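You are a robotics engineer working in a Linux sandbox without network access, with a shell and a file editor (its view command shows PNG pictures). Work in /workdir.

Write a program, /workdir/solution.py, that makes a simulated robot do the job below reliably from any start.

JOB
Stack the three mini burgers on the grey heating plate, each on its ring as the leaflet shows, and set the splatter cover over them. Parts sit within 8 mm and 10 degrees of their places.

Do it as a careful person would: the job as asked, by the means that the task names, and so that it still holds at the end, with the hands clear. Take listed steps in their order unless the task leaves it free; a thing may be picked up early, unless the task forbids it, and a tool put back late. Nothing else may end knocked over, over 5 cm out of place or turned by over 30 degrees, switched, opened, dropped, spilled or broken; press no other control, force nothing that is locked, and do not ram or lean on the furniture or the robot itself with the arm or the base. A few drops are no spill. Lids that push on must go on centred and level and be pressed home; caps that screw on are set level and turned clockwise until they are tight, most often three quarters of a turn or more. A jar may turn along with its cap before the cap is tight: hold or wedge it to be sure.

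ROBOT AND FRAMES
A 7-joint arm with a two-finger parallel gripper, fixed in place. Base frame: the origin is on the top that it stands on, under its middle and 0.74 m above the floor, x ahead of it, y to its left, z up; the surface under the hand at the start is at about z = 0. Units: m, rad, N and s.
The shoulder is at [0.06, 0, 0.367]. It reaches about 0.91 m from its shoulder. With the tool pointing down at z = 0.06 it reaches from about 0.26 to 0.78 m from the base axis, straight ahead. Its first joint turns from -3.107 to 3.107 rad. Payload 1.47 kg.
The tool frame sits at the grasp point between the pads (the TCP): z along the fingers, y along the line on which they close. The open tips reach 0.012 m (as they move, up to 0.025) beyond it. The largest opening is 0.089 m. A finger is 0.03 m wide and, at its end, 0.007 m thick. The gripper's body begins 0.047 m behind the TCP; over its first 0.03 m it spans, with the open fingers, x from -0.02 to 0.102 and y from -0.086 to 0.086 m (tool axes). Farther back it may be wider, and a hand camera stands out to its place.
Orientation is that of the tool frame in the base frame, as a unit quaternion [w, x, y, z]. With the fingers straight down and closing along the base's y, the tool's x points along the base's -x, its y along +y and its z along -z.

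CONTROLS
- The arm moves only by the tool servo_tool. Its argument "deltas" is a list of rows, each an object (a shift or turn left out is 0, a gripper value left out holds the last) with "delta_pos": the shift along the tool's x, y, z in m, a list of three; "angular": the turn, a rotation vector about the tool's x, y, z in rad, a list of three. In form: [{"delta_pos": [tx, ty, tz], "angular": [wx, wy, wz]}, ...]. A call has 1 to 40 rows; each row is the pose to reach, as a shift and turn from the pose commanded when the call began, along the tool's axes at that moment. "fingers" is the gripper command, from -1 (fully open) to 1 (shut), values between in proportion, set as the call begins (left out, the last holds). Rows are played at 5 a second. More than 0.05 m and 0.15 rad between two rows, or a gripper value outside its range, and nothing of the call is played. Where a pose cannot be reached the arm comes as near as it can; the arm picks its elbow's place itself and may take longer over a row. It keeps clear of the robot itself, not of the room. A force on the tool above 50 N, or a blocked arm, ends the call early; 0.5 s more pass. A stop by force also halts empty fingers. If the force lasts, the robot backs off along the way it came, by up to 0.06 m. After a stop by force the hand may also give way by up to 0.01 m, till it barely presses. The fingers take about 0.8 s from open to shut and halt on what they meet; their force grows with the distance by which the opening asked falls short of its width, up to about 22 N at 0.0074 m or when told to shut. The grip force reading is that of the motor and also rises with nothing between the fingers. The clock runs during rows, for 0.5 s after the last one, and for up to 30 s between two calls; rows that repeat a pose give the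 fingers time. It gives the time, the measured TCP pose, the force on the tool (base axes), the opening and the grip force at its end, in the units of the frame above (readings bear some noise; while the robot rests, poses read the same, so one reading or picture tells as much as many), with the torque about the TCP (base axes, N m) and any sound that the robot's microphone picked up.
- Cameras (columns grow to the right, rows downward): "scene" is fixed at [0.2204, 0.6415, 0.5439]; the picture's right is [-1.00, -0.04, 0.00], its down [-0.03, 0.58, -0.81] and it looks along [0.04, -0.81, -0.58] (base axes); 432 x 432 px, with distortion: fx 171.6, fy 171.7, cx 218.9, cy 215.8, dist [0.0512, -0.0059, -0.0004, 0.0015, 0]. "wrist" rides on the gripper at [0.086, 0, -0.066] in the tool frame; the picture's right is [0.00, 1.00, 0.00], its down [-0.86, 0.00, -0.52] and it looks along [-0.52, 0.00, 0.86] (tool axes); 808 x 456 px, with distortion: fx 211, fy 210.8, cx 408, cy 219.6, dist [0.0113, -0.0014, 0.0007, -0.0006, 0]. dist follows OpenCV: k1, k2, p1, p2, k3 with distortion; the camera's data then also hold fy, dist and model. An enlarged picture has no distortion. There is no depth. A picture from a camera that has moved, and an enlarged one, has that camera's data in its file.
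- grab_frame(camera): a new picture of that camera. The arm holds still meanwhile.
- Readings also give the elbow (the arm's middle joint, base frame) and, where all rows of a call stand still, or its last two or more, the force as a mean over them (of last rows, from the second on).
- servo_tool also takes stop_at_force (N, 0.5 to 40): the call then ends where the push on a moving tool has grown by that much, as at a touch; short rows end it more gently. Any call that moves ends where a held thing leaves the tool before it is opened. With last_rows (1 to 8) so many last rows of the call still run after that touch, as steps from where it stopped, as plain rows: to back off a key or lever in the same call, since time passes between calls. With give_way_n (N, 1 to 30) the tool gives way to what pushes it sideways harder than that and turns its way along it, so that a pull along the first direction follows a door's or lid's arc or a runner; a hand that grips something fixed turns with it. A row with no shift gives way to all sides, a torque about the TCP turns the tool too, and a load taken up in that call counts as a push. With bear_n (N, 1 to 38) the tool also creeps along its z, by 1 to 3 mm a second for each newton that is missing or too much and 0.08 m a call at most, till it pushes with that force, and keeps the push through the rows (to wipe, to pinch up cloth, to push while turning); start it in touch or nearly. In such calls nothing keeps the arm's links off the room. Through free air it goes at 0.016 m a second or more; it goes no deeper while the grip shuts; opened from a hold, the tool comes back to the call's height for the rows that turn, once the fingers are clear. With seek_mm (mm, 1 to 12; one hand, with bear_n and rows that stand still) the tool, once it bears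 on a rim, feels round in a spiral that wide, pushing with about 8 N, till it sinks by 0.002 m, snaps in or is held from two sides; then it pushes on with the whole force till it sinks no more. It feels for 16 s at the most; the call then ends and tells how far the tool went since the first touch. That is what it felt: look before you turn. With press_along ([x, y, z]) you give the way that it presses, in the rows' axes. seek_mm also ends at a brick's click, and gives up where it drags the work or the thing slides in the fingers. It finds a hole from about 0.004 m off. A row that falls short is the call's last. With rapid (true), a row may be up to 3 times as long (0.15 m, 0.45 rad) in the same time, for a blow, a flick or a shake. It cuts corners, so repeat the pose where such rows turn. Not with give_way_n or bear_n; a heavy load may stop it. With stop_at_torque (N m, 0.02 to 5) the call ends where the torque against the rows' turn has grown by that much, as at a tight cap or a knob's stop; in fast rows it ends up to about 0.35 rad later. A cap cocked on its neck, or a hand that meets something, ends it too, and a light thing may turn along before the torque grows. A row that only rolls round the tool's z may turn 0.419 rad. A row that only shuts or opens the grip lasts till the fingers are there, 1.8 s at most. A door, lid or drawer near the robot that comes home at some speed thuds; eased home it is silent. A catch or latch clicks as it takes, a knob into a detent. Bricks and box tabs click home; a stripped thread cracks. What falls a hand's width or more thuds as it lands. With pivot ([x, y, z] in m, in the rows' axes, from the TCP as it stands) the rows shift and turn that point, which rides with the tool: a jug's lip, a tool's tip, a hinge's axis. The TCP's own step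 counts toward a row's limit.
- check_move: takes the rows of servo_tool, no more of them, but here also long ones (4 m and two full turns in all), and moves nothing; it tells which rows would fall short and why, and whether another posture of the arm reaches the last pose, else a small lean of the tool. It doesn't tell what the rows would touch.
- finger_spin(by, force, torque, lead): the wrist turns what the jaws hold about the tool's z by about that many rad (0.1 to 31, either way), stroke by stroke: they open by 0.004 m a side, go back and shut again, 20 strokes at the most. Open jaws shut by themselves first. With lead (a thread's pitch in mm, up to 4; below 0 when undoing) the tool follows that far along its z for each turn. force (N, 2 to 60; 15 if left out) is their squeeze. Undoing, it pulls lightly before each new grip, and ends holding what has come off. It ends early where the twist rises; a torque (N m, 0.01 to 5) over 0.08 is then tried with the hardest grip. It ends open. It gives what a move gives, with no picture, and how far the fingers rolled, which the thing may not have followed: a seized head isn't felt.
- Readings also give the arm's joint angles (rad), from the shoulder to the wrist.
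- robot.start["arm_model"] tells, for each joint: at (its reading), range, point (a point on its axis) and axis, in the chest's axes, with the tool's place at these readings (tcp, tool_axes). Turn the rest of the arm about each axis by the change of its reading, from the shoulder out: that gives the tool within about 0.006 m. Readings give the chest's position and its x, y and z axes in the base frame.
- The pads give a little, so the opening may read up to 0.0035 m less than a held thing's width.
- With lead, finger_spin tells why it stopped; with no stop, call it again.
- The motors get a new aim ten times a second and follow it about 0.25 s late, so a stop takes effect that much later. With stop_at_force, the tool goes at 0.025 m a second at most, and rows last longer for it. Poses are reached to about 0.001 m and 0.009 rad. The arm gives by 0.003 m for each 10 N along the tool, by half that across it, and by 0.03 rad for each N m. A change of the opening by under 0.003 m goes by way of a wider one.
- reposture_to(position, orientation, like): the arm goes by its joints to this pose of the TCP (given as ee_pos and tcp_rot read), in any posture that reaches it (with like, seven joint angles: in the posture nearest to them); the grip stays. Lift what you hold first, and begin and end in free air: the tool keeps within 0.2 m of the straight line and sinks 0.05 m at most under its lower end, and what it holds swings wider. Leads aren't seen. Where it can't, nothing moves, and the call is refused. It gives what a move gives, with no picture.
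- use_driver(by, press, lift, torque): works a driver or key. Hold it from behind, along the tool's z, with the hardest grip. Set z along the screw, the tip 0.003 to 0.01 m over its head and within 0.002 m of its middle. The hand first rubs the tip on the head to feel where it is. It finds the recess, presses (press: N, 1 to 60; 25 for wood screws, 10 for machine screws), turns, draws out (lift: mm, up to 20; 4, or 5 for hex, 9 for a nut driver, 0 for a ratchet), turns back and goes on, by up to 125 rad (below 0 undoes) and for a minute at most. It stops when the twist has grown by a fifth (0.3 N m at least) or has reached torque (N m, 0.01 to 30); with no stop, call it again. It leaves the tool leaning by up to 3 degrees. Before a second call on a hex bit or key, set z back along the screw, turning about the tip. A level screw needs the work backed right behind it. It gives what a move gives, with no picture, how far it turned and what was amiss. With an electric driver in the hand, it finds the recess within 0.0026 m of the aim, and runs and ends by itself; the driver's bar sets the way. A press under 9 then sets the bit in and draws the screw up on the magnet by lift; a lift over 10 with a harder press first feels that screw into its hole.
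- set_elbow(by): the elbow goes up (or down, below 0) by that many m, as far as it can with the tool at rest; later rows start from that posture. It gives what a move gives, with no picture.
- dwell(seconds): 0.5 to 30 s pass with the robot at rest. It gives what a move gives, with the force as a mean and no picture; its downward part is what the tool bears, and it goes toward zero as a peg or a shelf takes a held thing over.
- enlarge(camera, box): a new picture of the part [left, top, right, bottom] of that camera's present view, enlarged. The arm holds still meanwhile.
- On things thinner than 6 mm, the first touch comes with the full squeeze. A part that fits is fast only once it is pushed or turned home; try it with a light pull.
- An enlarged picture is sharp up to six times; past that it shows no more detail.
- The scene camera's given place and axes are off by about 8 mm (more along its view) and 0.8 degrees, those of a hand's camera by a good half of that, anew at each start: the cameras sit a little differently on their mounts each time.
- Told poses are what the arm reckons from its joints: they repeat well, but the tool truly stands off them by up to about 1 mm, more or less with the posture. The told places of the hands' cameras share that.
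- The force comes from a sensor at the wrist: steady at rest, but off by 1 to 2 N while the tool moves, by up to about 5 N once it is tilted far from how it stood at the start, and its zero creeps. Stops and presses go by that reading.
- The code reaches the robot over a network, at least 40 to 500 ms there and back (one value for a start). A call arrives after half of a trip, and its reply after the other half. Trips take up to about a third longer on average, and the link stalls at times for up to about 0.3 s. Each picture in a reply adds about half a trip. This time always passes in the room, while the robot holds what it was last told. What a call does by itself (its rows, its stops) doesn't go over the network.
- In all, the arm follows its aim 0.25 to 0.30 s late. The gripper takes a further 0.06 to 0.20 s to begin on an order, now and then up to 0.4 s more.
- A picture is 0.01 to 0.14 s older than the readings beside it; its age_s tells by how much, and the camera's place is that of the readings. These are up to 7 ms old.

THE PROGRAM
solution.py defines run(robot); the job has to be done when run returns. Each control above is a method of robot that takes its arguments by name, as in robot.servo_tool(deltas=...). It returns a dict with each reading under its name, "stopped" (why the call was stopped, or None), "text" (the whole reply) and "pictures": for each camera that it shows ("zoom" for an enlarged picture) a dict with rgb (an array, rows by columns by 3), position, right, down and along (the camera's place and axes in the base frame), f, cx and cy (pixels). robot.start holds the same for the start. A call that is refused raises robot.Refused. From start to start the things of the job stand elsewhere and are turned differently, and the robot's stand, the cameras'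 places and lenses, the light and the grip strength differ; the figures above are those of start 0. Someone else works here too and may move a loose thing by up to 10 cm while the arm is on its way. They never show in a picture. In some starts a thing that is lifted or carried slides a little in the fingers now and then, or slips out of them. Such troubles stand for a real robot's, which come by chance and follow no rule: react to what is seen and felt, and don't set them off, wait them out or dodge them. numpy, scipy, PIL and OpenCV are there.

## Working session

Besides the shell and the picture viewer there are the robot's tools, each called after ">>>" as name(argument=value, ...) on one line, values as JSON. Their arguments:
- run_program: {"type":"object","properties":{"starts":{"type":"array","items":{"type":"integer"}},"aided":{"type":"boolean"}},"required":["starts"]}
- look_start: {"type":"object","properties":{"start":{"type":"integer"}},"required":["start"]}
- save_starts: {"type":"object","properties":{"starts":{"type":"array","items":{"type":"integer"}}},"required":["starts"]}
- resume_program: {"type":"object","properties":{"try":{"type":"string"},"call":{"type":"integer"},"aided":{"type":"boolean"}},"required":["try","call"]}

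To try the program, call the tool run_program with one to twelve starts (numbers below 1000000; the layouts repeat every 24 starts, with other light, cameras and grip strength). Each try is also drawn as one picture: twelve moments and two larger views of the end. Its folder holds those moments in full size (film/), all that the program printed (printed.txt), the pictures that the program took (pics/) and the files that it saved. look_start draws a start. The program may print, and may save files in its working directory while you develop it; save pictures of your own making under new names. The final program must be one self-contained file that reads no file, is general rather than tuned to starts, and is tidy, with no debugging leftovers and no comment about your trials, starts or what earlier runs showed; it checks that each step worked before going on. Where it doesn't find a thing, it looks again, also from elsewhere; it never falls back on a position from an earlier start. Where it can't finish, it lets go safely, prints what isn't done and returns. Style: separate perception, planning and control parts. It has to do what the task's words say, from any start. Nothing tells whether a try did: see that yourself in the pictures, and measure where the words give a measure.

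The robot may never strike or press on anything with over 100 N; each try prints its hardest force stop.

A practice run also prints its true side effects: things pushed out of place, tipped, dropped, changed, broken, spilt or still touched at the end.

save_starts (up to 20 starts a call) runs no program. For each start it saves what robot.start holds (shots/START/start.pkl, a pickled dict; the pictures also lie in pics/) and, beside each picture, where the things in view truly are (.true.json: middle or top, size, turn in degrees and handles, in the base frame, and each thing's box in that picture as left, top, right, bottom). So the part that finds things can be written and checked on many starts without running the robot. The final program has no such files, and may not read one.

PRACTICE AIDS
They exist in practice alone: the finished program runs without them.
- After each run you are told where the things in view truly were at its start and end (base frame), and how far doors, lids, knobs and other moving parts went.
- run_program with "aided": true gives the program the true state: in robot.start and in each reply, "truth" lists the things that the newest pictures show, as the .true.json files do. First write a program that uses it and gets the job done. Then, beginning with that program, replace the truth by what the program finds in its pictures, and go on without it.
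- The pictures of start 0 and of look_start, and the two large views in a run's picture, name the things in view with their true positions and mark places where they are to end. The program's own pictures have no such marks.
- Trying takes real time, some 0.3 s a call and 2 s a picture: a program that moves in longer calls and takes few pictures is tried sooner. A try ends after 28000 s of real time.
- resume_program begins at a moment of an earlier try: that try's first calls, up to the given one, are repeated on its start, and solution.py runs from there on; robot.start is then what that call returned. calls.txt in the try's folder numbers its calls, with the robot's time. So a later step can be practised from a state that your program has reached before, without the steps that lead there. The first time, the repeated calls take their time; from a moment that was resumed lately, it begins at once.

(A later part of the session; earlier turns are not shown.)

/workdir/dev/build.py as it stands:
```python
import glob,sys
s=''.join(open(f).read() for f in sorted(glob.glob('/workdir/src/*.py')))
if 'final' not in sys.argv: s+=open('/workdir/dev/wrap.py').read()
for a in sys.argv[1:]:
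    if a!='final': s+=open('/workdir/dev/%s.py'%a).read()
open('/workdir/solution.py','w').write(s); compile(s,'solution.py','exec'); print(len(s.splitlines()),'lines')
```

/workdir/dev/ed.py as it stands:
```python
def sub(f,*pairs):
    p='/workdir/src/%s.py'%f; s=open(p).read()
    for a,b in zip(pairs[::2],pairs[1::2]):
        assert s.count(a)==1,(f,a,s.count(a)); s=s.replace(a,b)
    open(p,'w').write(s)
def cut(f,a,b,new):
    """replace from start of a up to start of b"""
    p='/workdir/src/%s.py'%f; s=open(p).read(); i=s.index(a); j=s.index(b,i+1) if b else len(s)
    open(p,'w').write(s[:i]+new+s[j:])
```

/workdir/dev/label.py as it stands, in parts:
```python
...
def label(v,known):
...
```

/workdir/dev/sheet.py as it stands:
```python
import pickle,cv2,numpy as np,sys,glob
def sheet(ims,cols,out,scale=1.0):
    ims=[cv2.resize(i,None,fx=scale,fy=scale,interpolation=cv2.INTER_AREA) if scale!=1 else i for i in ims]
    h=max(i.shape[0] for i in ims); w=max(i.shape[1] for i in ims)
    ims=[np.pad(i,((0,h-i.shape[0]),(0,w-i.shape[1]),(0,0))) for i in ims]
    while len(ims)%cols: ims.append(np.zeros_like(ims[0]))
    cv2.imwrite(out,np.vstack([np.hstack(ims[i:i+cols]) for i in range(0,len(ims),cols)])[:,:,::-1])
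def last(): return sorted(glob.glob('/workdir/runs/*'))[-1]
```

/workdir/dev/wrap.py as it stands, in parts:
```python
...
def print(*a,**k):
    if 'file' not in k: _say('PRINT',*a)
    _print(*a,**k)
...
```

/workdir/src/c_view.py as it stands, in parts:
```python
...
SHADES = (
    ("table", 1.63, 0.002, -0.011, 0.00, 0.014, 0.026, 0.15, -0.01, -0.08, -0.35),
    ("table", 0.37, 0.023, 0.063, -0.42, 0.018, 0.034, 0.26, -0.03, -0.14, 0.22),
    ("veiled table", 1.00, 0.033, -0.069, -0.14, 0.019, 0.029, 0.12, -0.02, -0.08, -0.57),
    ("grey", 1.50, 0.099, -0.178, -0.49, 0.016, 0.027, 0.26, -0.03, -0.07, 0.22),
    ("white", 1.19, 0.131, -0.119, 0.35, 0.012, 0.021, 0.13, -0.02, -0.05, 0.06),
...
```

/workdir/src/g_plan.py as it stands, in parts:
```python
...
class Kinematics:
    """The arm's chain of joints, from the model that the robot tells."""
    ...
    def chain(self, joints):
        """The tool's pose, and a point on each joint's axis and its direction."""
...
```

>>> run_program(starts=[26,28,29,36,37,38,39,40,41,42,43,45], aided=true)

```text
start 26: the program ran to its end; ended at 37 s after 22 calls; force stops 0; side effects: none; picture: runs/012_start26/film.png
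truly, at the start (base frame, m): heating plate middle [0.236, -0.125, 0.007], turned -90.0 degrees; mini bun base middle [0.295, 0.051, 0.018], turned 162.0 degrees; mini patty middle [0.29, -0.584, 0.016], turned 87.0 degrees; cheddar square middle [0.452, -0.551, 0.02], turned -86.0 degrees; tomato slice middle [0.088, -0.269, 0.005], turned -18.0 degrees; mini bun top middle [0.22, 0.216, 0.022], turned 162.0 degrees; mini bun base middle [0.425, 0.056, 0.008], turned 67.0 degrees; mini patty middle [0.302, -0.418, 0.016], turned -79.0 degrees; cheddar square middle [0.445, -0.463, 0.02], turned -86.0 degrees; mini patty middle [0.235, -0.131, 0.012], turned 122.0 degrees; mini bun top middle [0.434, 0.155, 0.012], turned -151.0 degrees; mini bun base middle [0.49, 0.308, 0.008], turned -157.0 degrees; chicken fillet middle [0.258, -0.235, 0.014], turned 90.0 degrees; onion ring middle [0.064, -0.483, 0.006], turned -86.0 degrees; cheddar square middle [0.439, -0.375, 0.02], turned -86.0 degrees; mini bun top middle [0.213, 0.348, 0.018], turned 76.0 degrees
truly, at the end (base frame, m): heating plate middle [0.236, -0.125, 0.007], turned -90.0 degrees; mini patty middle [0.29, -0.584, 0.016], turned 87.0 degrees; cheddar square middle [0.452, -0.551, 0.02], turned -86.0 degrees; tomato slice middle [0.088, -0.269, 0.005], turned -18.0 degrees; mini bun top middle [0.22, 0.216, 0.022], turned 162.0 degrees; mini bun base middle [0.425, 0.056, 0.008], turned 67.0 degrees; mini patty middle [0.302, -0.418, 0.016], turned -79.0 degrees; cheddar square middle [0.445, -0.463, 0.02], turned -86.0 degrees; mini patty middle [0.235, -0.131, 0.012], turned 122.0 degrees; chicken fillet middle [0.258, -0.235, 0.014], turned 90.0 degrees; onion ring middle [0.064, -0.483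, 0.006], turned -86.0 degrees; cheddar square middle [0.439, -0.375, 0.02], turned -86.0 degrees; mini bun top middle [0.213, 0.348, 0.018], turned 76.0 degrees; splatter cover middle [0.466, -0.144, 0.051], turned -86.0 degrees; fillings board middle [0.36, -0.469, 0.009], turned -86.0 degrees; leaflet middle [0.647, -0.103, 0.133], turned -87.0 degrees

start 28: the program ran to its end; ended at 36 s after 21 calls; force stops 0; side effects: none; picture: runs/012_start28/film.png
truly, at the start (base frame, m): heating plate middle [0.289, -0.061, 0.007], turned -89.0 degrees; mini bun base middle [0.52, 0.214, 0.008], turned 59.0 degrees; mini patty middle [0.127, -0.238, 0.006], turned -171.0 degrees; cheddar square middle [0.414, -0.458, 0.02], turned -90.0 degrees; tomato slice middle [0.247, -0.501, 0.015], turned -96.0 degrees; mini bun top middle [0.428, 0.128, 0.012], turned -1.0 degrees; mini bun base middle [0.211, 0.452, 0.008], turned 77.0 degrees; mini patty middle [0.268, -0.042, 0.012], turned -62.0 degrees; cheddar square middle [0.414, -0.37, 0.02], turned -90.0 degrees; mini patty middle [0.353, -0.575, 0.006], turned 116.0 degrees; mini bun top middle [0.137, 0.298, 0.022], turned 133.0 degrees; mini bun base middle [0.351, 0.141, 0.008], turned -176.0 degrees; chicken fillet middle [0.491, -0.341, 0.008], turned -25.0 degrees; onion ring middle [0.208, -0.418, 0.016], turned -38.0 degrees; cheddar square middle [0.414, -0.282, 0.02], turned -90.0 degrees; mini bun top middle [0.295, 0.41, 0.02], turned 121.0 degrees
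truly, at the end (base frame, m): heating plate middle [0.289, -0.061, 0.007], turned -89.0 degrees; mini bun base middle [0.52, 0.214, 0.008], turned 59.0 degrees; mini patty middle [0.127, -0.238, 0.006], turned -171.0 degrees; cheddar square middle [0.414, -0.458, 0.02], turned -90.0 degrees; tomato slice middle [0.247, -0.501, 0.015], turned -96.0 degrees; mini bun top middle [0.428, 0.128, 0.012], turned -1.0 degrees; mini bun base middle [0.211, 0.452, 0.008], turned 77.0 degrees; mini patty middle [0.268, -0.042, 0.012], turned -62.0 degrees; cheddar square middle [0.414, -0.37, 0.02], turned -90.0 degrees; mini bun top middle [0.137, 0.298, 0.022], turned 133.0 degrees; mini bun base middle [0.351, 0.141, 0.008], turned -176.0 degrees; chicken fillet middle [0.491, -0.341, 0.008], turned -25.0 degrees; onion ring middle [0.208, -0.418, 0.016], turned -38.0 degrees; cheddar square middle [0.414, -0.282, 0.02], turned -90.0 degrees; mini bun top middle [0.295, 0.41, 0.02], turned 121.0 degrees; splatter cover middle [0.458, -0.075, 0.051], turned 76.0 degrees

start 29: the program ran to its end; ended at 38 s after 22 calls; force stops 0; side effects: none; picture: runs/012_start29/film.png
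truly, at the start (base frame, m): heating plate middle [0.276, -0.246, 0.007], turned -95.0 degrees; mini bun base middle [0.234, 0.028, 0.018], turned -13.0 degrees; mini patty middle [0.125, -0.608, 0.006], turned -173.0 degrees; cheddar square middle [0.414, -0.658, 0.02], turned -90.0 degrees; tomato slice middle [0.089, -0.514, 0.005], turned -165.0 degrees; mini bun top middle [0.3, -0.186, 0.018], turned 73.0 degrees; mini bun base middle [0.424, 0.219, 0.018], turned 163.0 degrees; mini patty middle [0.332, -0.572, 0.016], turned -123.0 degrees; cheddar square middle [0.414, -0.57, 0.02], turned -90.0 degrees; mini patty middle [0.318, -0.677, 0.016], turned -167.0 degrees; mini bun top middle [0.401, 0.076, 0.022], turned -99.0 degrees; mini bun base middle [0.473, -0.014, 0.008], turned 38.0 degrees; chicken fillet middle [0.244, -0.332, 0.016], turned -5.0 degrees; onion ring middle [0.519, -0.532, 0.006], turned -139.0 degrees; cheddar square middle [0.414, -0.482, 0.02], turned -90.0 degrees; mini bun top middle [0.346, 0.254, 0.018], turned 23.0 degrees
truly, at the end (base frame, m): heating plate middle [0.276, -0.246, 0.007], turned -95.0 degrees; mini bun base middle [0.234, 0.028, 0.018], turned -13.0 degrees; mini patty middle [0.125, -0.608, 0.006], turned -173.0 degrees; cheddar square middle [0.414, -0.658, 0.02], turned -90.0 degrees; tomato slice middle [0.089, -0.514, 0.005], turned -165.0 degrees; mini bun top middle [0.3, -0.186, 0.018], turned 73.0 degrees; mini bun base middle [0.424, 0.219, 0.018], turned 163.0 degrees; mini patty middle [0.332, -0.572, 0.016], turned -123.0 degrees; cheddar square middle [0.414, -0.57, 0.02], turned -90.0 degrees; mini patty middle [0.318, -0.677, 0.016], turned -167.0 degrees; mini bun top middle [0.401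, 0.076, 0.022], turned -99.0 degrees; mini bun base middle [0.473, -0.014, 0.008], turned 38.0 degrees; chicken fillet middle [0.244, -0.332, 0.016], turned -5.0 degrees; onion ring middle [0.519, -0.532, 0.006], turned -139.0 degrees; cheddar square middle [0.414, -0.482, 0.02], turned -90.0 degrees; mini bun top middle [0.346, 0.254, 0.018], turned 23.0 degrees

start 36: the program ran to its end; ended at 42 s after 22 calls; force stops 0; side effects: none; picture: runs/012_start36/film.png
truly, at the start (base frame, m): heating plate middle [0.293, -0.212, 0.007], turned -92.0 degrees; mini bun base middle [0.283, -0.144, 0.014], turned -130.0 degrees; mini patty middle [0.115, -0.598, 0.006], turned -174.0 degrees; cheddar square middle [0.414, -0.608, 0.02], turned -90.0 degrees; tomato slice middle [0.393, -0.736, 0.005], turned 73.0 degrees; mini bun top middle [0.383, 0.163, 0.022], turned -123.0 degrees; mini bun base middle [0.325, 0.305, 0.008], turned 47.0 degrees; mini patty middle [0.063, -0.415, 0.006], turned 4.0 degrees; cheddar square middle [0.414, -0.52, 0.02], turned -90.0 degrees; mini patty middle [0.176, -0.333, 0.006], turned 76.0 degrees; mini bun top middle [0.454, 0.044, 0.012], turned -144.0 degrees; mini bun base middle [0.268, 0.018, 0.018], turned -149.0 degrees; chicken fillet middle [0.266, -0.325, 0.016], turned -170.0 degrees; onion ring middle [0.533, -0.654, 0.006], turned -146.0 degrees; cheddar square middle [0.414, -0.432, 0.02], turned -90.0 degrees; mini bun top middle [0.489, 0.251, 0.012], turned -103.0 degrees
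truly, at the end (base frame, m): heating plate middle [0.293, -0.212, 0.007], turned -92.0 degrees; mini bun base middle [0.283, -0.144, 0.014], turned -130.0 degrees; mini patty middle [0.115, -0.598, 0.006], turned -174.0 degrees; cheddar square middle [0.414, -0.608, 0.02], turned -90.0 degrees; tomato slice middle [0.393, -0.736, 0.005], turned 73.0 degrees; mini bun top middle [0.383, 0.163, 0.022], turned -123.0 degrees; mini bun base middle [0.325, 0.305, 0.008], turned 47.0 degrees; mini patty middle [0.063, -0.415, 0.006], turned 4.0 degrees; cheddar square middle [0.414, -0.52, 0.02], turned -90.0 degrees; mini patty middle [0.176, -0.333, 0.006], turned 76.0 degrees; mini bun base middle [0.268, 0.018, 0.018], turned -149.0 degrees; chicken fillet middle [0.266, -0.325, 0.016], turned -170.0 degrees; onion ring middle [0.533, -0.654, 0.006], turned -146.0 degrees; cheddar square middle [0.414, -0.432, 0.02], turned -90.0 degrees; mini bun top middle [0.489, 0.251, 0.012], turned -103.0 degrees; splatter cover middle [0.445, -0.202, 0.051], turned -92.0 degrees

start 37: the program ran to its end; ended at 32 s after 21 calls; force stops 0; side effects: none; picture: runs/012_start37/film.png
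truly, at the start (base frame, m): heating plate middle [0.273, -0.05, 0.007], turned -90.0 degrees; mini bun base middle [0.387, 0.031, 0.008], turned 92.0 degrees; mini patty middle [0.119, -0.435, 0.006], turned 106.0 degrees; cheddar square middle [0.414, -0.458, 0.02], turned -90.0 degrees; tomato slice middle [0.327, -0.293, 0.015], turned -64.0 degrees; mini bun top middle [0.251, 0.215, 0.022], turned 48.0 degrees; mini bun base middle [0.157, 0.386, 0.018], turned 20.0 degrees; mini patty middle [0.129, -0.275, 0.006], turned 81.0 degrees; cheddar square middle [0.414, -0.37, 0.02], turned -90.0 degrees; mini patty middle [0.564, -0.266, 0.006], turned -4.0 degrees; mini bun top middle [0.5, 0.24, 0.012], turned -15.0 degrees; mini bun base middle [0.159, 0.195, 0.018], turned -77.0 degrees; chicken fillet middle [0.153, -0.18, 0.008], turned 29.0 degrees; onion ring middle [0.408, -0.167, 0.006], turned -81.0 degrees; cheddar square middle [0.414, -0.282, 0.02], turned -90.0 degrees; mini bun top middle [0.292, 0.421, 0.018], turned -121.0 degrees
truly, at the end (base frame, m): heating plate middle [0.273, -0.05, 0.007], turned -90.0 degrees; mini bun base middle [0.387, 0.031, 0.008], turned 92.0 degrees; mini patty middle [0.119, -0.435, 0.006], turned 106.0 degrees; cheddar square middle [0.414, -0.458, 0.02], turned -90.0 degrees; tomato slice middle [0.327, -0.293, 0.015], turned -64.0 degrees; mini bun top middle [0.251, 0.215, 0.022], turned 48.0 degrees; mini bun base middle [0.157, 0.386, 0.018], turned 20.0 degrees; mini patty middle [0.129, -0.275, 0.006], turned 81.0 degrees; cheddar square middle [0.414, -0.37, 0.02], turned -90.0 degrees; mini patty middle [0.564, -0.266, 0.006], turned -4.0 degrees; mini bun top middle [0.5, 0.24, 0.012], turned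 -15.0 degrees; mini bun base middle [0.159, 0.195, 0.018], turned -77.0 degrees; chicken fillet middle [0.153, -0.18, 0.008], turned 29.0 degrees; onion ring middle [0.408, -0.167, 0.006], turned -81.0 degrees; cheddar square middle [0.414, -0.282, 0.02], turned -90.0 degrees; mini bun top middle [0.292, 0.421, 0.018], turned -121.0 degrees

start 38: the program ran to its end; ended at 43 s after 21 calls; force stops 0; side effects: none; picture: runs/012_start38/film.png
truly, at the start (base frame, m): heating plate middle [0.263, -0.053, 0.007], turned -92.0 degrees; mini bun base middle [0.268, -0.074, 0.014], turned -117.0 degrees; mini patty middle [0.457, -0.551, 0.006], turned 16.0 degrees; cheddar square middle [0.414, -0.458, 0.02], turned -90.0 degrees; tomato slice middle [0.126, -0.478, 0.005], turned -134.0 degrees; mini bun top middle [0.224, 0.319, 0.022], turned -147.0 degrees; mini bun base middle [0.384, 0.413, 0.008], turned -56.0 degrees; mini patty middle [0.289, -0.382, 0.016], turned 169.0 degrees; cheddar square middle [0.414, -0.37, 0.02], turned -90.0 degrees; mini patty middle [0.298, -0.232, 0.016], turned -63.0 degrees; mini bun top middle [0.171, 0.402, 0.022], turned -9.0 degrees; mini bun base middle [0.16, 0.185, 0.018], turned 103.0 degrees; chicken fillet middle [0.122, -0.256, 0.008], turned -11.0 degrees; onion ring middle [0.601, -0.343, 0.006], turned 10.0 degrees; cheddar square middle [0.414, -0.282, 0.02], turned -90.0 degrees; mini bun top middle [0.432, 0.32, 0.012], turned -16.0 degrees
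truly, at the end (base frame, m): heating plate middle [0.263, -0.053, 0.007], turned -92.0 degrees; mini bun base middle [0.268, -0.074, 0.014], turned -117.0 degrees; mini patty middle [0.457, -0.551, 0.006], turned 16.0 degrees; cheddar square middle [0.414, -0.458, 0.02], turned -90.0 degrees; tomato slice middle [0.126, -0.478, 0.005], turned -134.0 degrees; mini bun base middle [0.384, 0.413, 0.008], turned -56.0 degrees; mini patty middle [0.289, -0.382, 0.016], turned 169.0 degrees; cheddar square middle [0.414, -0.37, 0.02], turned -90.0 degrees; mini patty middle [0.298, -0.232, 0.016], turned -63.0 degrees; chicken fillet middle [0.122, -0.256, 0.008], turned -11.0 degrees; onion ring middle [0.601, -0.343, 0.006], turned 10.0 degrees; cheddar square middle [0.414, -0.282, 0.02], turned -90.0 degrees; mini bun top middle [0.432, 0.32, 0.012], turned -16.0 degrees; splatter cover middle [0.443, -0.022, 0.051], turned -81.0 degrees; fillings board middle [0.328, -0.37, 0.009], turned -90.0 degrees; leaflet middle [0.642, 0.042, 0.133], turned -95.0 degrees

start 39: the program ran to its end; ended at 43 s after 23 calls; force stops 0; side effects: none; picture: runs/012_start39/film.png
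truly, at the start (base frame, m): heating plate middle [0.282, 0.141, 0.007], turned -96.0 degrees; mini bun base middle [0.175, 0.562, 0.018], turned 151.0 degrees; mini patty middle [0.575, -0.187, 0.006], turned -135.0 degrees; cheddar square middle [0.414, -0.258, 0.02], turned -90.0 degrees; tomato slice middle [0.269, -0.157, 0.015], turned -19.0 degrees; mini bun top middle [0.469, 0.588, 0.012], turned 173.0 degrees; mini bun base middle [0.097, 0.416, 0.018], turned -41.0 degrees; mini patty middle [0.431, -0.4, 0.006], turned -112.0 degrees; cheddar square middle [0.414, -0.17, 0.02], turned -90.0 degrees; mini patty middle [0.233, -0.37, 0.006], turned 86.0 degrees; mini bun top middle [0.388, 0.552, 0.012], turned -173.0 degrees; mini bun base middle [0.192, 0.401, 0.018], turned 18.0 degrees; chicken fillet middle [0.328, -0.082, 0.018], turned -90.0 degrees; onion ring middle [0.084, -0.216, 0.006], turned 4.0 degrees; cheddar square middle [0.414, -0.082, 0.02], turned -90.0 degrees; mini bun top middle [0.452, 0.467, 0.012], turned 175.0 degrees
truly, at the end (base frame, m): heating plate middle [0.282, 0.141, 0.007], turned -96.0 degrees; mini bun base middle [0.175, 0.562, 0.018], turned 151.0 degrees; mini patty middle [0.575, -0.187, 0.006], turned -135.0 degrees; cheddar square middle [0.414, -0.258, 0.02], turned -90.0 degrees; tomato slice middle [0.269, -0.157, 0.015], turned -19.0 degrees; mini bun base middle [0.097, 0.416, 0.018], turned -41.0 degrees; mini patty middle [0.431, -0.4, 0.006], turned -112.0 degrees; cheddar square middle [0.414, -0.17, 0.02], turned -90.0 degrees; mini patty middle [0.233, -0.37, 0.006], turned 86.0 degrees; mini bun base middle [0.192, 0.401, 0.018], turned 18.0 degrees; chicken fillet middle [0.328, -0.082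, 0.018], turned -90.0 degrees; onion ring middle [0.084, -0.216, 0.006], turned 4.0 degrees; cheddar square middle [0.414, -0.082, 0.02], turned -90.0 degrees; mini bun top middle [0.452, 0.467, 0.012], turned 175.0 degrees; splatter cover middle [0.452, 0.178, 0.051], turned -103.0 degrees; fillings board middle [0.328, -0.17, 0.009], turned -90.0 degrees

start 40: the program ran to its end; ended at 43 s after 21 calls; force stops 0; side effects: none; picture: runs/012_start40/film.png
truly, at the start (base frame, m): heating plate middle [0.242, 0.061, 0.007], turned -93.0 degrees; mini bun base middle [0.269, 0.56, 0.008], turned -75.0 degrees; mini patty middle [0.533, -0.425, 0.006], turned 137.0 degrees; cheddar square middle [0.414, -0.358, 0.02], turned -90.0 degrees; tomato slice middle [0.288, -0.334, 0.015], turned 146.0 degrees; mini bun top middle [0.511, 0.294, 0.012], turned 106.0 degrees; mini bun base middle [0.226, 0.093, 0.014], turned 132.0 degrees; mini patty middle [0.237, -0.039, 0.012], turned 77.0 degrees; cheddar square middle [0.414, -0.27, 0.02], turned -90.0 degrees; mini patty middle [0.11, -0.405, 0.006], turned 13.0 degrees; mini bun top middle [0.221, 0.366, 0.022], turned -122.0 degrees; mini bun base middle [0.169, 0.496, 0.018], turned 121.0 degrees; chicken fillet middle [0.203, -0.258, 0.018], turned -112.0 degrees; onion ring middle [0.507, -0.257, 0.006], turned -50.0 degrees; cheddar square middle [0.414, -0.182, 0.02], turned -90.0 degrees; mini bun top middle [0.428, 0.442, 0.012], turned -107.0 degrees
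truly, at the end (base frame, m): heating plate middle [0.242, 0.061, 0.007], turned -93.0 degrees; mini patty middle [0.533, -0.425, 0.006], turned 137.0 degrees; cheddar square middle [0.414, -0.358, 0.02], turned -90.0 degrees; tomato slice middle [0.288, -0.334, 0.015], turned 146.0 degrees; mini bun top middle [0.511, 0.294, 0.012], turned 106.0 degrees; mini bun base middle [0.226, 0.093, 0.014], turned 132.0 degrees; mini patty middle [0.237, -0.039, 0.012], turned 77.0 degrees; cheddar square middle [0.414, -0.27, 0.02], turned -90.0 degrees; mini patty middle [0.11, -0.405, 0.006], turned 13.0 degrees; mini bun top middle [0.221, 0.366, 0.022], turned -122.0 degrees; chicken fillet middle [0.203, -0.258, 0.018], turned -112.0 degrees; onion ring middle [0.507, -0.257, 0.006], turned -50.0 degrees; cheddar square middle [0.414, -0.182, 0.02], turned -90.0 degrees; splatter cover middle [0.413, 0.031, 0.051], turned -100.0 degrees; fillings board middle [0.328, -0.27, 0.009], turned -90.0 degrees; leaflet middle [0.665, 0.03, 0.133], turned -93.0 degrees

start 41: the program ran to its end; ended at 34 s after 22 calls; force stops 0; side effects: none; picture: runs/012_start41/film.png
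truly, at the start (base frame, m): heating plate middle [0.294, -0.207, 0.007], turned -84.0 degrees; mini bun base middle [0.163, -0.018, 0.017], turned -100.0 degrees; mini patty middle [0.117, -0.501, 0.006], turned -105.0 degrees; cheddar square middle [0.414, -0.608, 0.02], turned -90.0 degrees; tomato slice middle [0.322, -0.437, 0.015], turned -91.0 degrees; mini bun top middle [0.422, 0.192, 0.012], turned 143.0 degrees; mini bun base middle [0.259, 0.014, 0.018], turned 73.0 degrees; mini patty middle [0.081, -0.25, 0.006], turned -179.0 degrees; cheddar square middle [0.414, -0.52, 0.02], turned -90.0 degrees; mini patty middle [0.165, -0.275, 0.006], turned 12.0 degrees; mini bun top middle [0.246, 0.093, 0.022], turned -99.0 degrees; mini bun base middle [0.297, 0.304, 0.008], turned -65.0 degrees; chicken fillet middle [0.217, -0.517, 0.018], turned 90.0 degrees; onion ring middle [0.142, -0.606, 0.006], turned 167.0 degrees; cheddar square middle [0.414, -0.432, 0.02], turned -90.0 degrees; mini bun top middle [0.474, 0.027, 0.012], turned 177.0 degrees
truly, at the end (base frame, m): heating plate middle [0.294, -0.207, 0.007], turned -84.0 degrees; mini bun base middle [0.163, -0.018, 0.017], turned -100.0 degrees; mini patty middle [0.117, -0.501, 0.006], turned -105.0 degrees; cheddar square middle [0.414, -0.608, 0.02], turned -90.0 degrees; tomato slice middle [0.322, -0.437, 0.015], turned -91.0 degrees; mini bun base middle [0.259, 0.014, 0.018], turned 73.0 degrees; mini patty middle [0.081, -0.25, 0.006], turned -179.0 degrees; cheddar square middle [0.414, -0.52, 0.02], turned -90.0 degrees; mini patty middle [0.165, -0.275, 0.006], turned 12.0 degrees; mini bun top middle [0.246, 0.093, 0.022], turned -99.0 degrees; mini bun base middle [0.297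, 0.304, 0.008], turned -65.0 degrees; chicken fillet middle [0.217, -0.517, 0.018], turned 90.0 degrees; onion ring middle [0.142, -0.606, 0.006], turned 167.0 degrees; cheddar square middle [0.414, -0.432, 0.02], turned -90.0 degrees; splatter cover middle [0.458, -0.196, 0.051], turned -80.0 degrees; fillings board middle [0.328, -0.52, 0.009], turned -90.0 degrees

start 42: the program ran to its end; ended at 40 s after 22 calls; force stops 0; side effects: none; picture: runs/012_start42/film.png
truly, at the start (base frame, m): heating plate middle [0.25, 0.136, 0.007], turned -97.0 degrees; mini bun base middle [0.41, 0.641, 0.008], turned 17.0 degrees; mini patty middle [0.326, -0.204, 0.016], turned -123.0 degrees; cheddar square middle [0.414, -0.258, 0.02], turned -90.0 degrees; tomato slice middle [0.225, 0.029, 0.011], turned 61.0 degrees; mini bun top middle [0.265, 0.384, 0.022], turned -10.0 degrees; mini bun base middle [0.284, 0.199, 0.016], turned 33.0 degrees; mini patty middle [0.135, -0.192, 0.006], turned -70.0 degrees; cheddar square middle [0.414, -0.17, 0.02], turned -90.0 degrees; mini patty middle [0.368, -0.371, 0.006], turned 90.0 degrees; mini bun top middle [0.439, 0.398, 0.012], turned -157.0 degrees; mini bun base middle [0.427, 0.538, 0.008], turned 8.0 degrees; chicken fillet middle [0.217, -0.183, 0.018], turned -171.0 degrees; onion ring middle [0.641, -0.132, 0.006], turned 23.0 degrees; cheddar square middle [0.414, -0.082, 0.02], turned -90.0 degrees; mini bun top middle [0.242, 0.489, 0.022], turned -78.0 degrees
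truly, at the end (base frame, m): heating plate middle [0.25, 0.136, 0.007], turned -97.0 degrees; mini bun base middle [0.41, 0.641, 0.008], turned 17.0 degrees; mini patty middle [0.326, -0.204, 0.016], turned -123.0 degrees; cheddar square middle [0.414, -0.258, 0.02], turned -90.0 degrees; tomato slice middle [0.225, 0.029, 0.011], turned 61.0 degrees; mini bun top middle [0.265, 0.384, 0.022], turned -10.0 degrees; mini bun base middle [0.284, 0.199, 0.016], turned 33.0 degrees; mini patty middle [0.135, -0.192, 0.006], turned -70.0 degrees; cheddar square middle [0.414, -0.17, 0.02], turned -90.0 degrees; mini patty middle [0.368, -0.371, 0.006], turned 90.0 degrees; mini bun top middle [0.439, 0.398, 0.012], turned -157.0 degrees; mini bun base middle [0.427, 0.538, 0.008], turned 8.0 degrees; chicken fillet middle [0.217, -0.183, 0.018], turned -171.0 degrees; onion ring middle [0.641, -0.132, 0.006], turned 23.0 degrees; cheddar square middle [0.414, -0.082, 0.02], turned -90.0 degrees; splatter cover middle [0.41, 0.146, 0.051], turned -95.0 degrees

start 43: the program ran to its end; ended at 31 s after 21 calls; force stops 0; side effects: none; picture: runs/012_start43/film.png
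truly, at the start (base frame, m): heating plate middle [0.293, -0.142, 0.007], turned -91.0 degrees; mini bun base middle [0.289, -0.093, 0.014], turned 3.0 degrees; mini patty middle [0.592, -0.55, 0.006], turned 66.0 degrees; cheddar square middle [0.414, -0.558, 0.02], turned -90.0 degrees; tomato slice middle [0.311, -0.241, 0.011], turned 97.0 degrees; mini bun top middle [0.282, 0.166, 0.022], turned -144.0 degrees; mini bun base middle [0.357, 0.218, 0.018], turned -88.0 degrees; mini patty middle [0.044, -0.375, 0.006], turned 159.0 degrees; cheddar square middle [0.414, -0.47, 0.02], turned -90.0 degrees; mini patty middle [0.276, -0.693, 0.006], turned -52.0 degrees; mini bun top middle [0.435, 0.068, 0.012], turned -49.0 degrees; mini bun base middle [0.269, 0.067, 0.018], turned 120.0 degrees; chicken fillet middle [0.242, -0.348, 0.018], turned 59.0 degrees; onion ring middle [0.29, -0.444, 0.016], turned 46.0 degrees; cheddar square middle [0.414, -0.382, 0.02], turned -90.0 degrees; mini bun top middle [0.285, 0.318, 0.022], turned -59.0 degrees
truly, at the end (base frame, m): heating plate middle [0.293, -0.142, 0.007], turned -91.0 degrees; mini bun base middle [0.289, -0.093, 0.014], turned 3.0 degrees; mini patty middle [0.592, -0.55, 0.006], turned 66.0 degrees; cheddar square middle [0.414, -0.558, 0.02], turned -90.0 degrees; tomato slice middle [0.311, -0.241, 0.011], turned 97.0 degrees; mini bun top middle [0.282, 0.166, 0.022], turned -144.0 degrees; mini bun base middle [0.357, 0.218, 0.018], turned -88.0 degrees; mini patty middle [0.044, -0.375, 0.006], turned 159.0 degrees; cheddar square middle [0.414, -0.47, 0.02], turned -90.0 degrees; mini patty middle [0.276, -0.693, 0.006], turned -52.0 degrees; mini bun top middle [0.435, 0.068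, 0.012], turned -49.0 degrees; mini bun base middle [0.269, 0.067, 0.018], turned 120.0 degrees; chicken fillet middle [0.242, -0.348, 0.018], turned 59.0 degrees; onion ring middle [0.29, -0.444, 0.016], turned 46.0 degrees; cheddar square middle [0.414, -0.382, 0.02], turned -90.0 degrees; mini bun top middle [0.285, 0.318, 0.022], turned -59.0 degrees

start 45: the program ran to its end; ended at 35 s after 22 calls; force stops 0; side effects: none; picture: runs/012_start45/film.png
truly, at the start (base frame, m): heating plate middle [0.273, -0.15, 0.007], turned -90.0 degrees; mini bun base middle [0.309, 0.366, 0.008], turned 173.0 degrees; mini patty middle [0.083, -0.401, 0.006], turned 50.0 degrees; cheddar square middle [0.414, -0.558, 0.02], turned -90.0 degrees; tomato slice middle [0.1, -0.209, 0.005], turned -35.0 degrees; mini bun top middle [0.251, -0.054, 0.02], turned -144.0 degrees; mini bun base middle [0.202, 0.225, 0.018], turned -55.0 degrees; mini patty middle [0.268, -0.437, 0.016], turned 5.0 degrees; cheddar square middle [0.414, -0.47, 0.02], turned -90.0 degrees; mini patty middle [0.511, -0.472, 0.006], turned 125.0 degrees; mini bun top middle [0.321, 0.122, 0.022], turned 6.0 degrees; mini bun base middle [0.481, 0.099, 0.008], turned -84.0 degrees; chicken fillet middle [0.262, -0.199, 0.014], turned 145.0 degrees; onion ring middle [0.276, -0.358, 0.016], turned 24.0 degrees; cheddar square middle [0.414, -0.382, 0.02], turned -90.0 degrees; mini bun top middle [0.467, 0.194, 0.012], turned 117.0 degrees
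truly, at the end (base frame, m): heating plate middle [0.273, -0.15, 0.007], turned -90.0 degrees; mini patty middle [0.083, -0.401, 0.006], turned 50.0 degrees; cheddar square middle [0.414, -0.558, 0.02], turned -90.0 degrees; tomato slice middle [0.1, -0.209, 0.005], turned -35.0 degrees; mini bun top middle [0.251, -0.054, 0.02], turned -144.0 degrees; mini bun base middle [0.202, 0.225, 0.018], turned -55.0 degrees; mini patty middle [0.268, -0.437, 0.016], turned 5.0 degrees; cheddar square middle [0.414, -0.47, 0.02], turned -90.0 degrees; mini patty middle [0.511, -0.472, 0.006], turned 125.0 degrees; mini bun top middle [0.321, 0.122, 0.022], turned 6.0 degrees; chicken fillet middle [0.262, -0.199, 0.014], turned 145.0 degrees; onion ring middle [0.276, -0.358, 0.016], turned 24.0 degrees; cheddar square middle [0.414, -0.382, 0.02], turned -90.0 degrees; splatter cover middle [0.449, -0.128, 0.051], turned -86.0 degrees; fillings board middle [0.328, -0.47, 0.009], turned -90.0 degrees; leaflet middle [0.645, -0.158, 0.133], turned -88.0 degrees
```

```bash
cd /workdir
for d in runs/012*; do echo $d $(grep -v cpu $d/dev.txt | cut -c1-200 | sed 's/plate at.*ERR//; s/true tilt 0//' | tr '\n' '|'); done; (python dev/label.py 011_start25 011_start30 011_start32 011_start33 011_start35 012 >/dev/null 2>&1 &) ; python dev/simplan.py 012
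```

```text
runs/012_start26 36.5 SURVEY 15 [ 1.1 -0.5 -0.5] yawerr 0.1 mount [-0.0037 -0.0022 -0.0059] [ 0.0004 -0.0035 0.0042]|
runs/012_start28 35.6 SURVEY 15 [ 0.2 -0. -0.5] yawerr 0.4 mount [ 0.0003 -0.0005 -0.003 ] [-0.0041 -0.0015 0.0002]|
runs/012_start29 37.3 SURVEY 15 [-0.4 0.4 -0.5] yawerr 0.3 mount [-0.0021 -0.0052 0.0004] [-0.0046 -0.002 -0.0064]|
runs/012_start36 41.6 SURVEY 15 [-1.3 -0.1 -0.5] yawerr 0.2 mount [-0.0042 -0.0004 0.0091] [-0.0048 0.0027 0.001 ]|
runs/012_start37 31.7 SURVEY 15 [-0.9 -1.1 -0.5] yawerr -0.1 mount [-0.0015 0.0012 0.0083] [-0.0015 0.0013 0.0059]|
runs/012_start38 42.0 SURVEY 15 [ 0.3 0. -0.5] yawerr -0.0 mount [ 0.0011 0.0006 -0.0037] [ 0.0031 -0.0033 0.0094]|
runs/012_start39 41.8 SURVEY 15 [ 0.2 1.3 -0.5] yawerr 0.5 mount [-0.0002 -0.006 -0.0073] [-0.005 0.0117 0.0038]|
runs/012_start40 42.0 SURVEY 15 [ 0. -0.4 -0.5] yawerr -0.4 mount [-0.0007 0.0018 0.0035] [-0.0043 -0.006 0.0137]|
runs/012_start41 33.9 SURVEY 15 [ 0.1 -0.3 -0.5] yawerr 0.1 mount [ 0.0012 -0.0048 -0.0009] [-0.0055 0.0019 0.0036]|
runs/012_start42 39.0 SURVEY 15 [-0.6 0.3 -0.5] yawerr 0.3 mount [-0. -0.0017 0.003 ] [ 0.0013 0.0003 -0.0047]|
runs/012_start43 31.4 SURVEY 15 [-0.8 0.2 -0.5] yawerr -0.0 mount [-0.0017 0.0011 0.0045] [-0.0009 0.0043 0.0044]|
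runs/012_start45 35.0 SURVEY 15 [ 0.5 -1. -0.5] yawerr -0.1 mount [0.002 0.0001 0.0008] [-0.0095 -0.0113 -0.0031]|
012_start26 move 5 TROUBLE there is no clear way for the hand 
012_start28 moves 17 covered True cpu 16
012_start29 moves 18 covered True cpu 15
012_start36 moves 17 covered True cpu 33
012_start37 moves 16 covered True cpu 33
012_start38 moves 17 covered True cpu 47
012_start39 moves 16 covered True cpu 28
   unreachable 4 bun base       [0.27 0.56] tilt  0 grip tw  0.12 ln  0.45 | put tw  1.93 q [-1.4  0.4  0.8  3.  -0.   0.2 -2.4] WssssWWWWXss
012_start40 moves 17 covered True cpu 91
012_start41 move 4 TROUBLE no part for the next step can be found or gripped 
012_start42 move 10 TROUBLE there is no clear way for the hand 
012_start43 moves 17 covered True cpu 31
012_start45 moves 18 covered True cpu 24
```

```bash
cd /workdir && cat > /tmp/a.py <<'EOF'
exec(open('/workdir/dev/load.py').read())
for s in (0,7):
    st=pickle.load(open(f'/workdir/shots/{s}/start.pkl','rb')); K=Kinematics(st); T,P,A=K.chain(np.zeros(7)); print(T,P,A,sep='\n')
EOF
python /tmp/a.py; grep -rh "Refused\|REFUSED" runs/01*/dev.txt | sort | uniq -c
```

```text
[[-1.      0.0001  0.0002 -0.0408]
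 [-0.0001 -1.     -0.0001 -0.    ]
 [ 0.0002 -0.0001  1.      1.2496]
 [ 0.      0.      0.      1.    ]]
[[ 0.06    0.      0.3671]
 [ 0.06    0.      0.3671]
 [ 0.06    0.      0.6601]
 [ 0.1125 -0.0001  0.6602]
 [ 0.0351 -0.      1.0027]
 [ 0.0351 -0.      1.0027]
 [-0.0409 -0.0001  1.0998]]
[[ 0.      0.      1.    ]
 [-0.0001  1.      0.    ]
 [ 0.     -0.      1.    ]
 [-0.0001  1.      0.0001]
 [ 0.0001 -0.0001  1.    ]
 [-0.0001  1.      0.0001]
 [ 0.0002 -0.0001  1.    ]]
[[-1.     -0.0001  0.0001 -0.0409]
 [ 0.0001 -1.     -0.0001 -0.0001]
 [ 0.0001 -0.0001  1.      1.2496]
 [ 0.      0.      0.      1.    ]]
[[ 0.0599 -0.0001  0.3672]
 [ 0.0599 -0.0001  0.3672]
 [ 0.0599 -0.0001  0.6602]
 [ 0.1124 -0.0001  0.6603]
 [ 0.0351 -0.0001  1.0028]
 [ 0.0351 -0.0001  1.0028]
 [-0.0409 -0.0001  1.0998]]
[[ 0.      0.      1.    ]
 [-0.      1.      0.    ]
 [ 0.0001 -0.      1.    ]
 [-0.      1.      0.    ]
 [ 0.0001 -0.0001  1.    ]
 [ 0.      1.      0.0001]
 [ 0.0001 -0.0001  1.    ]]
      1  610.9 REFUSED reposture_to it found no way there; nothing moved
```

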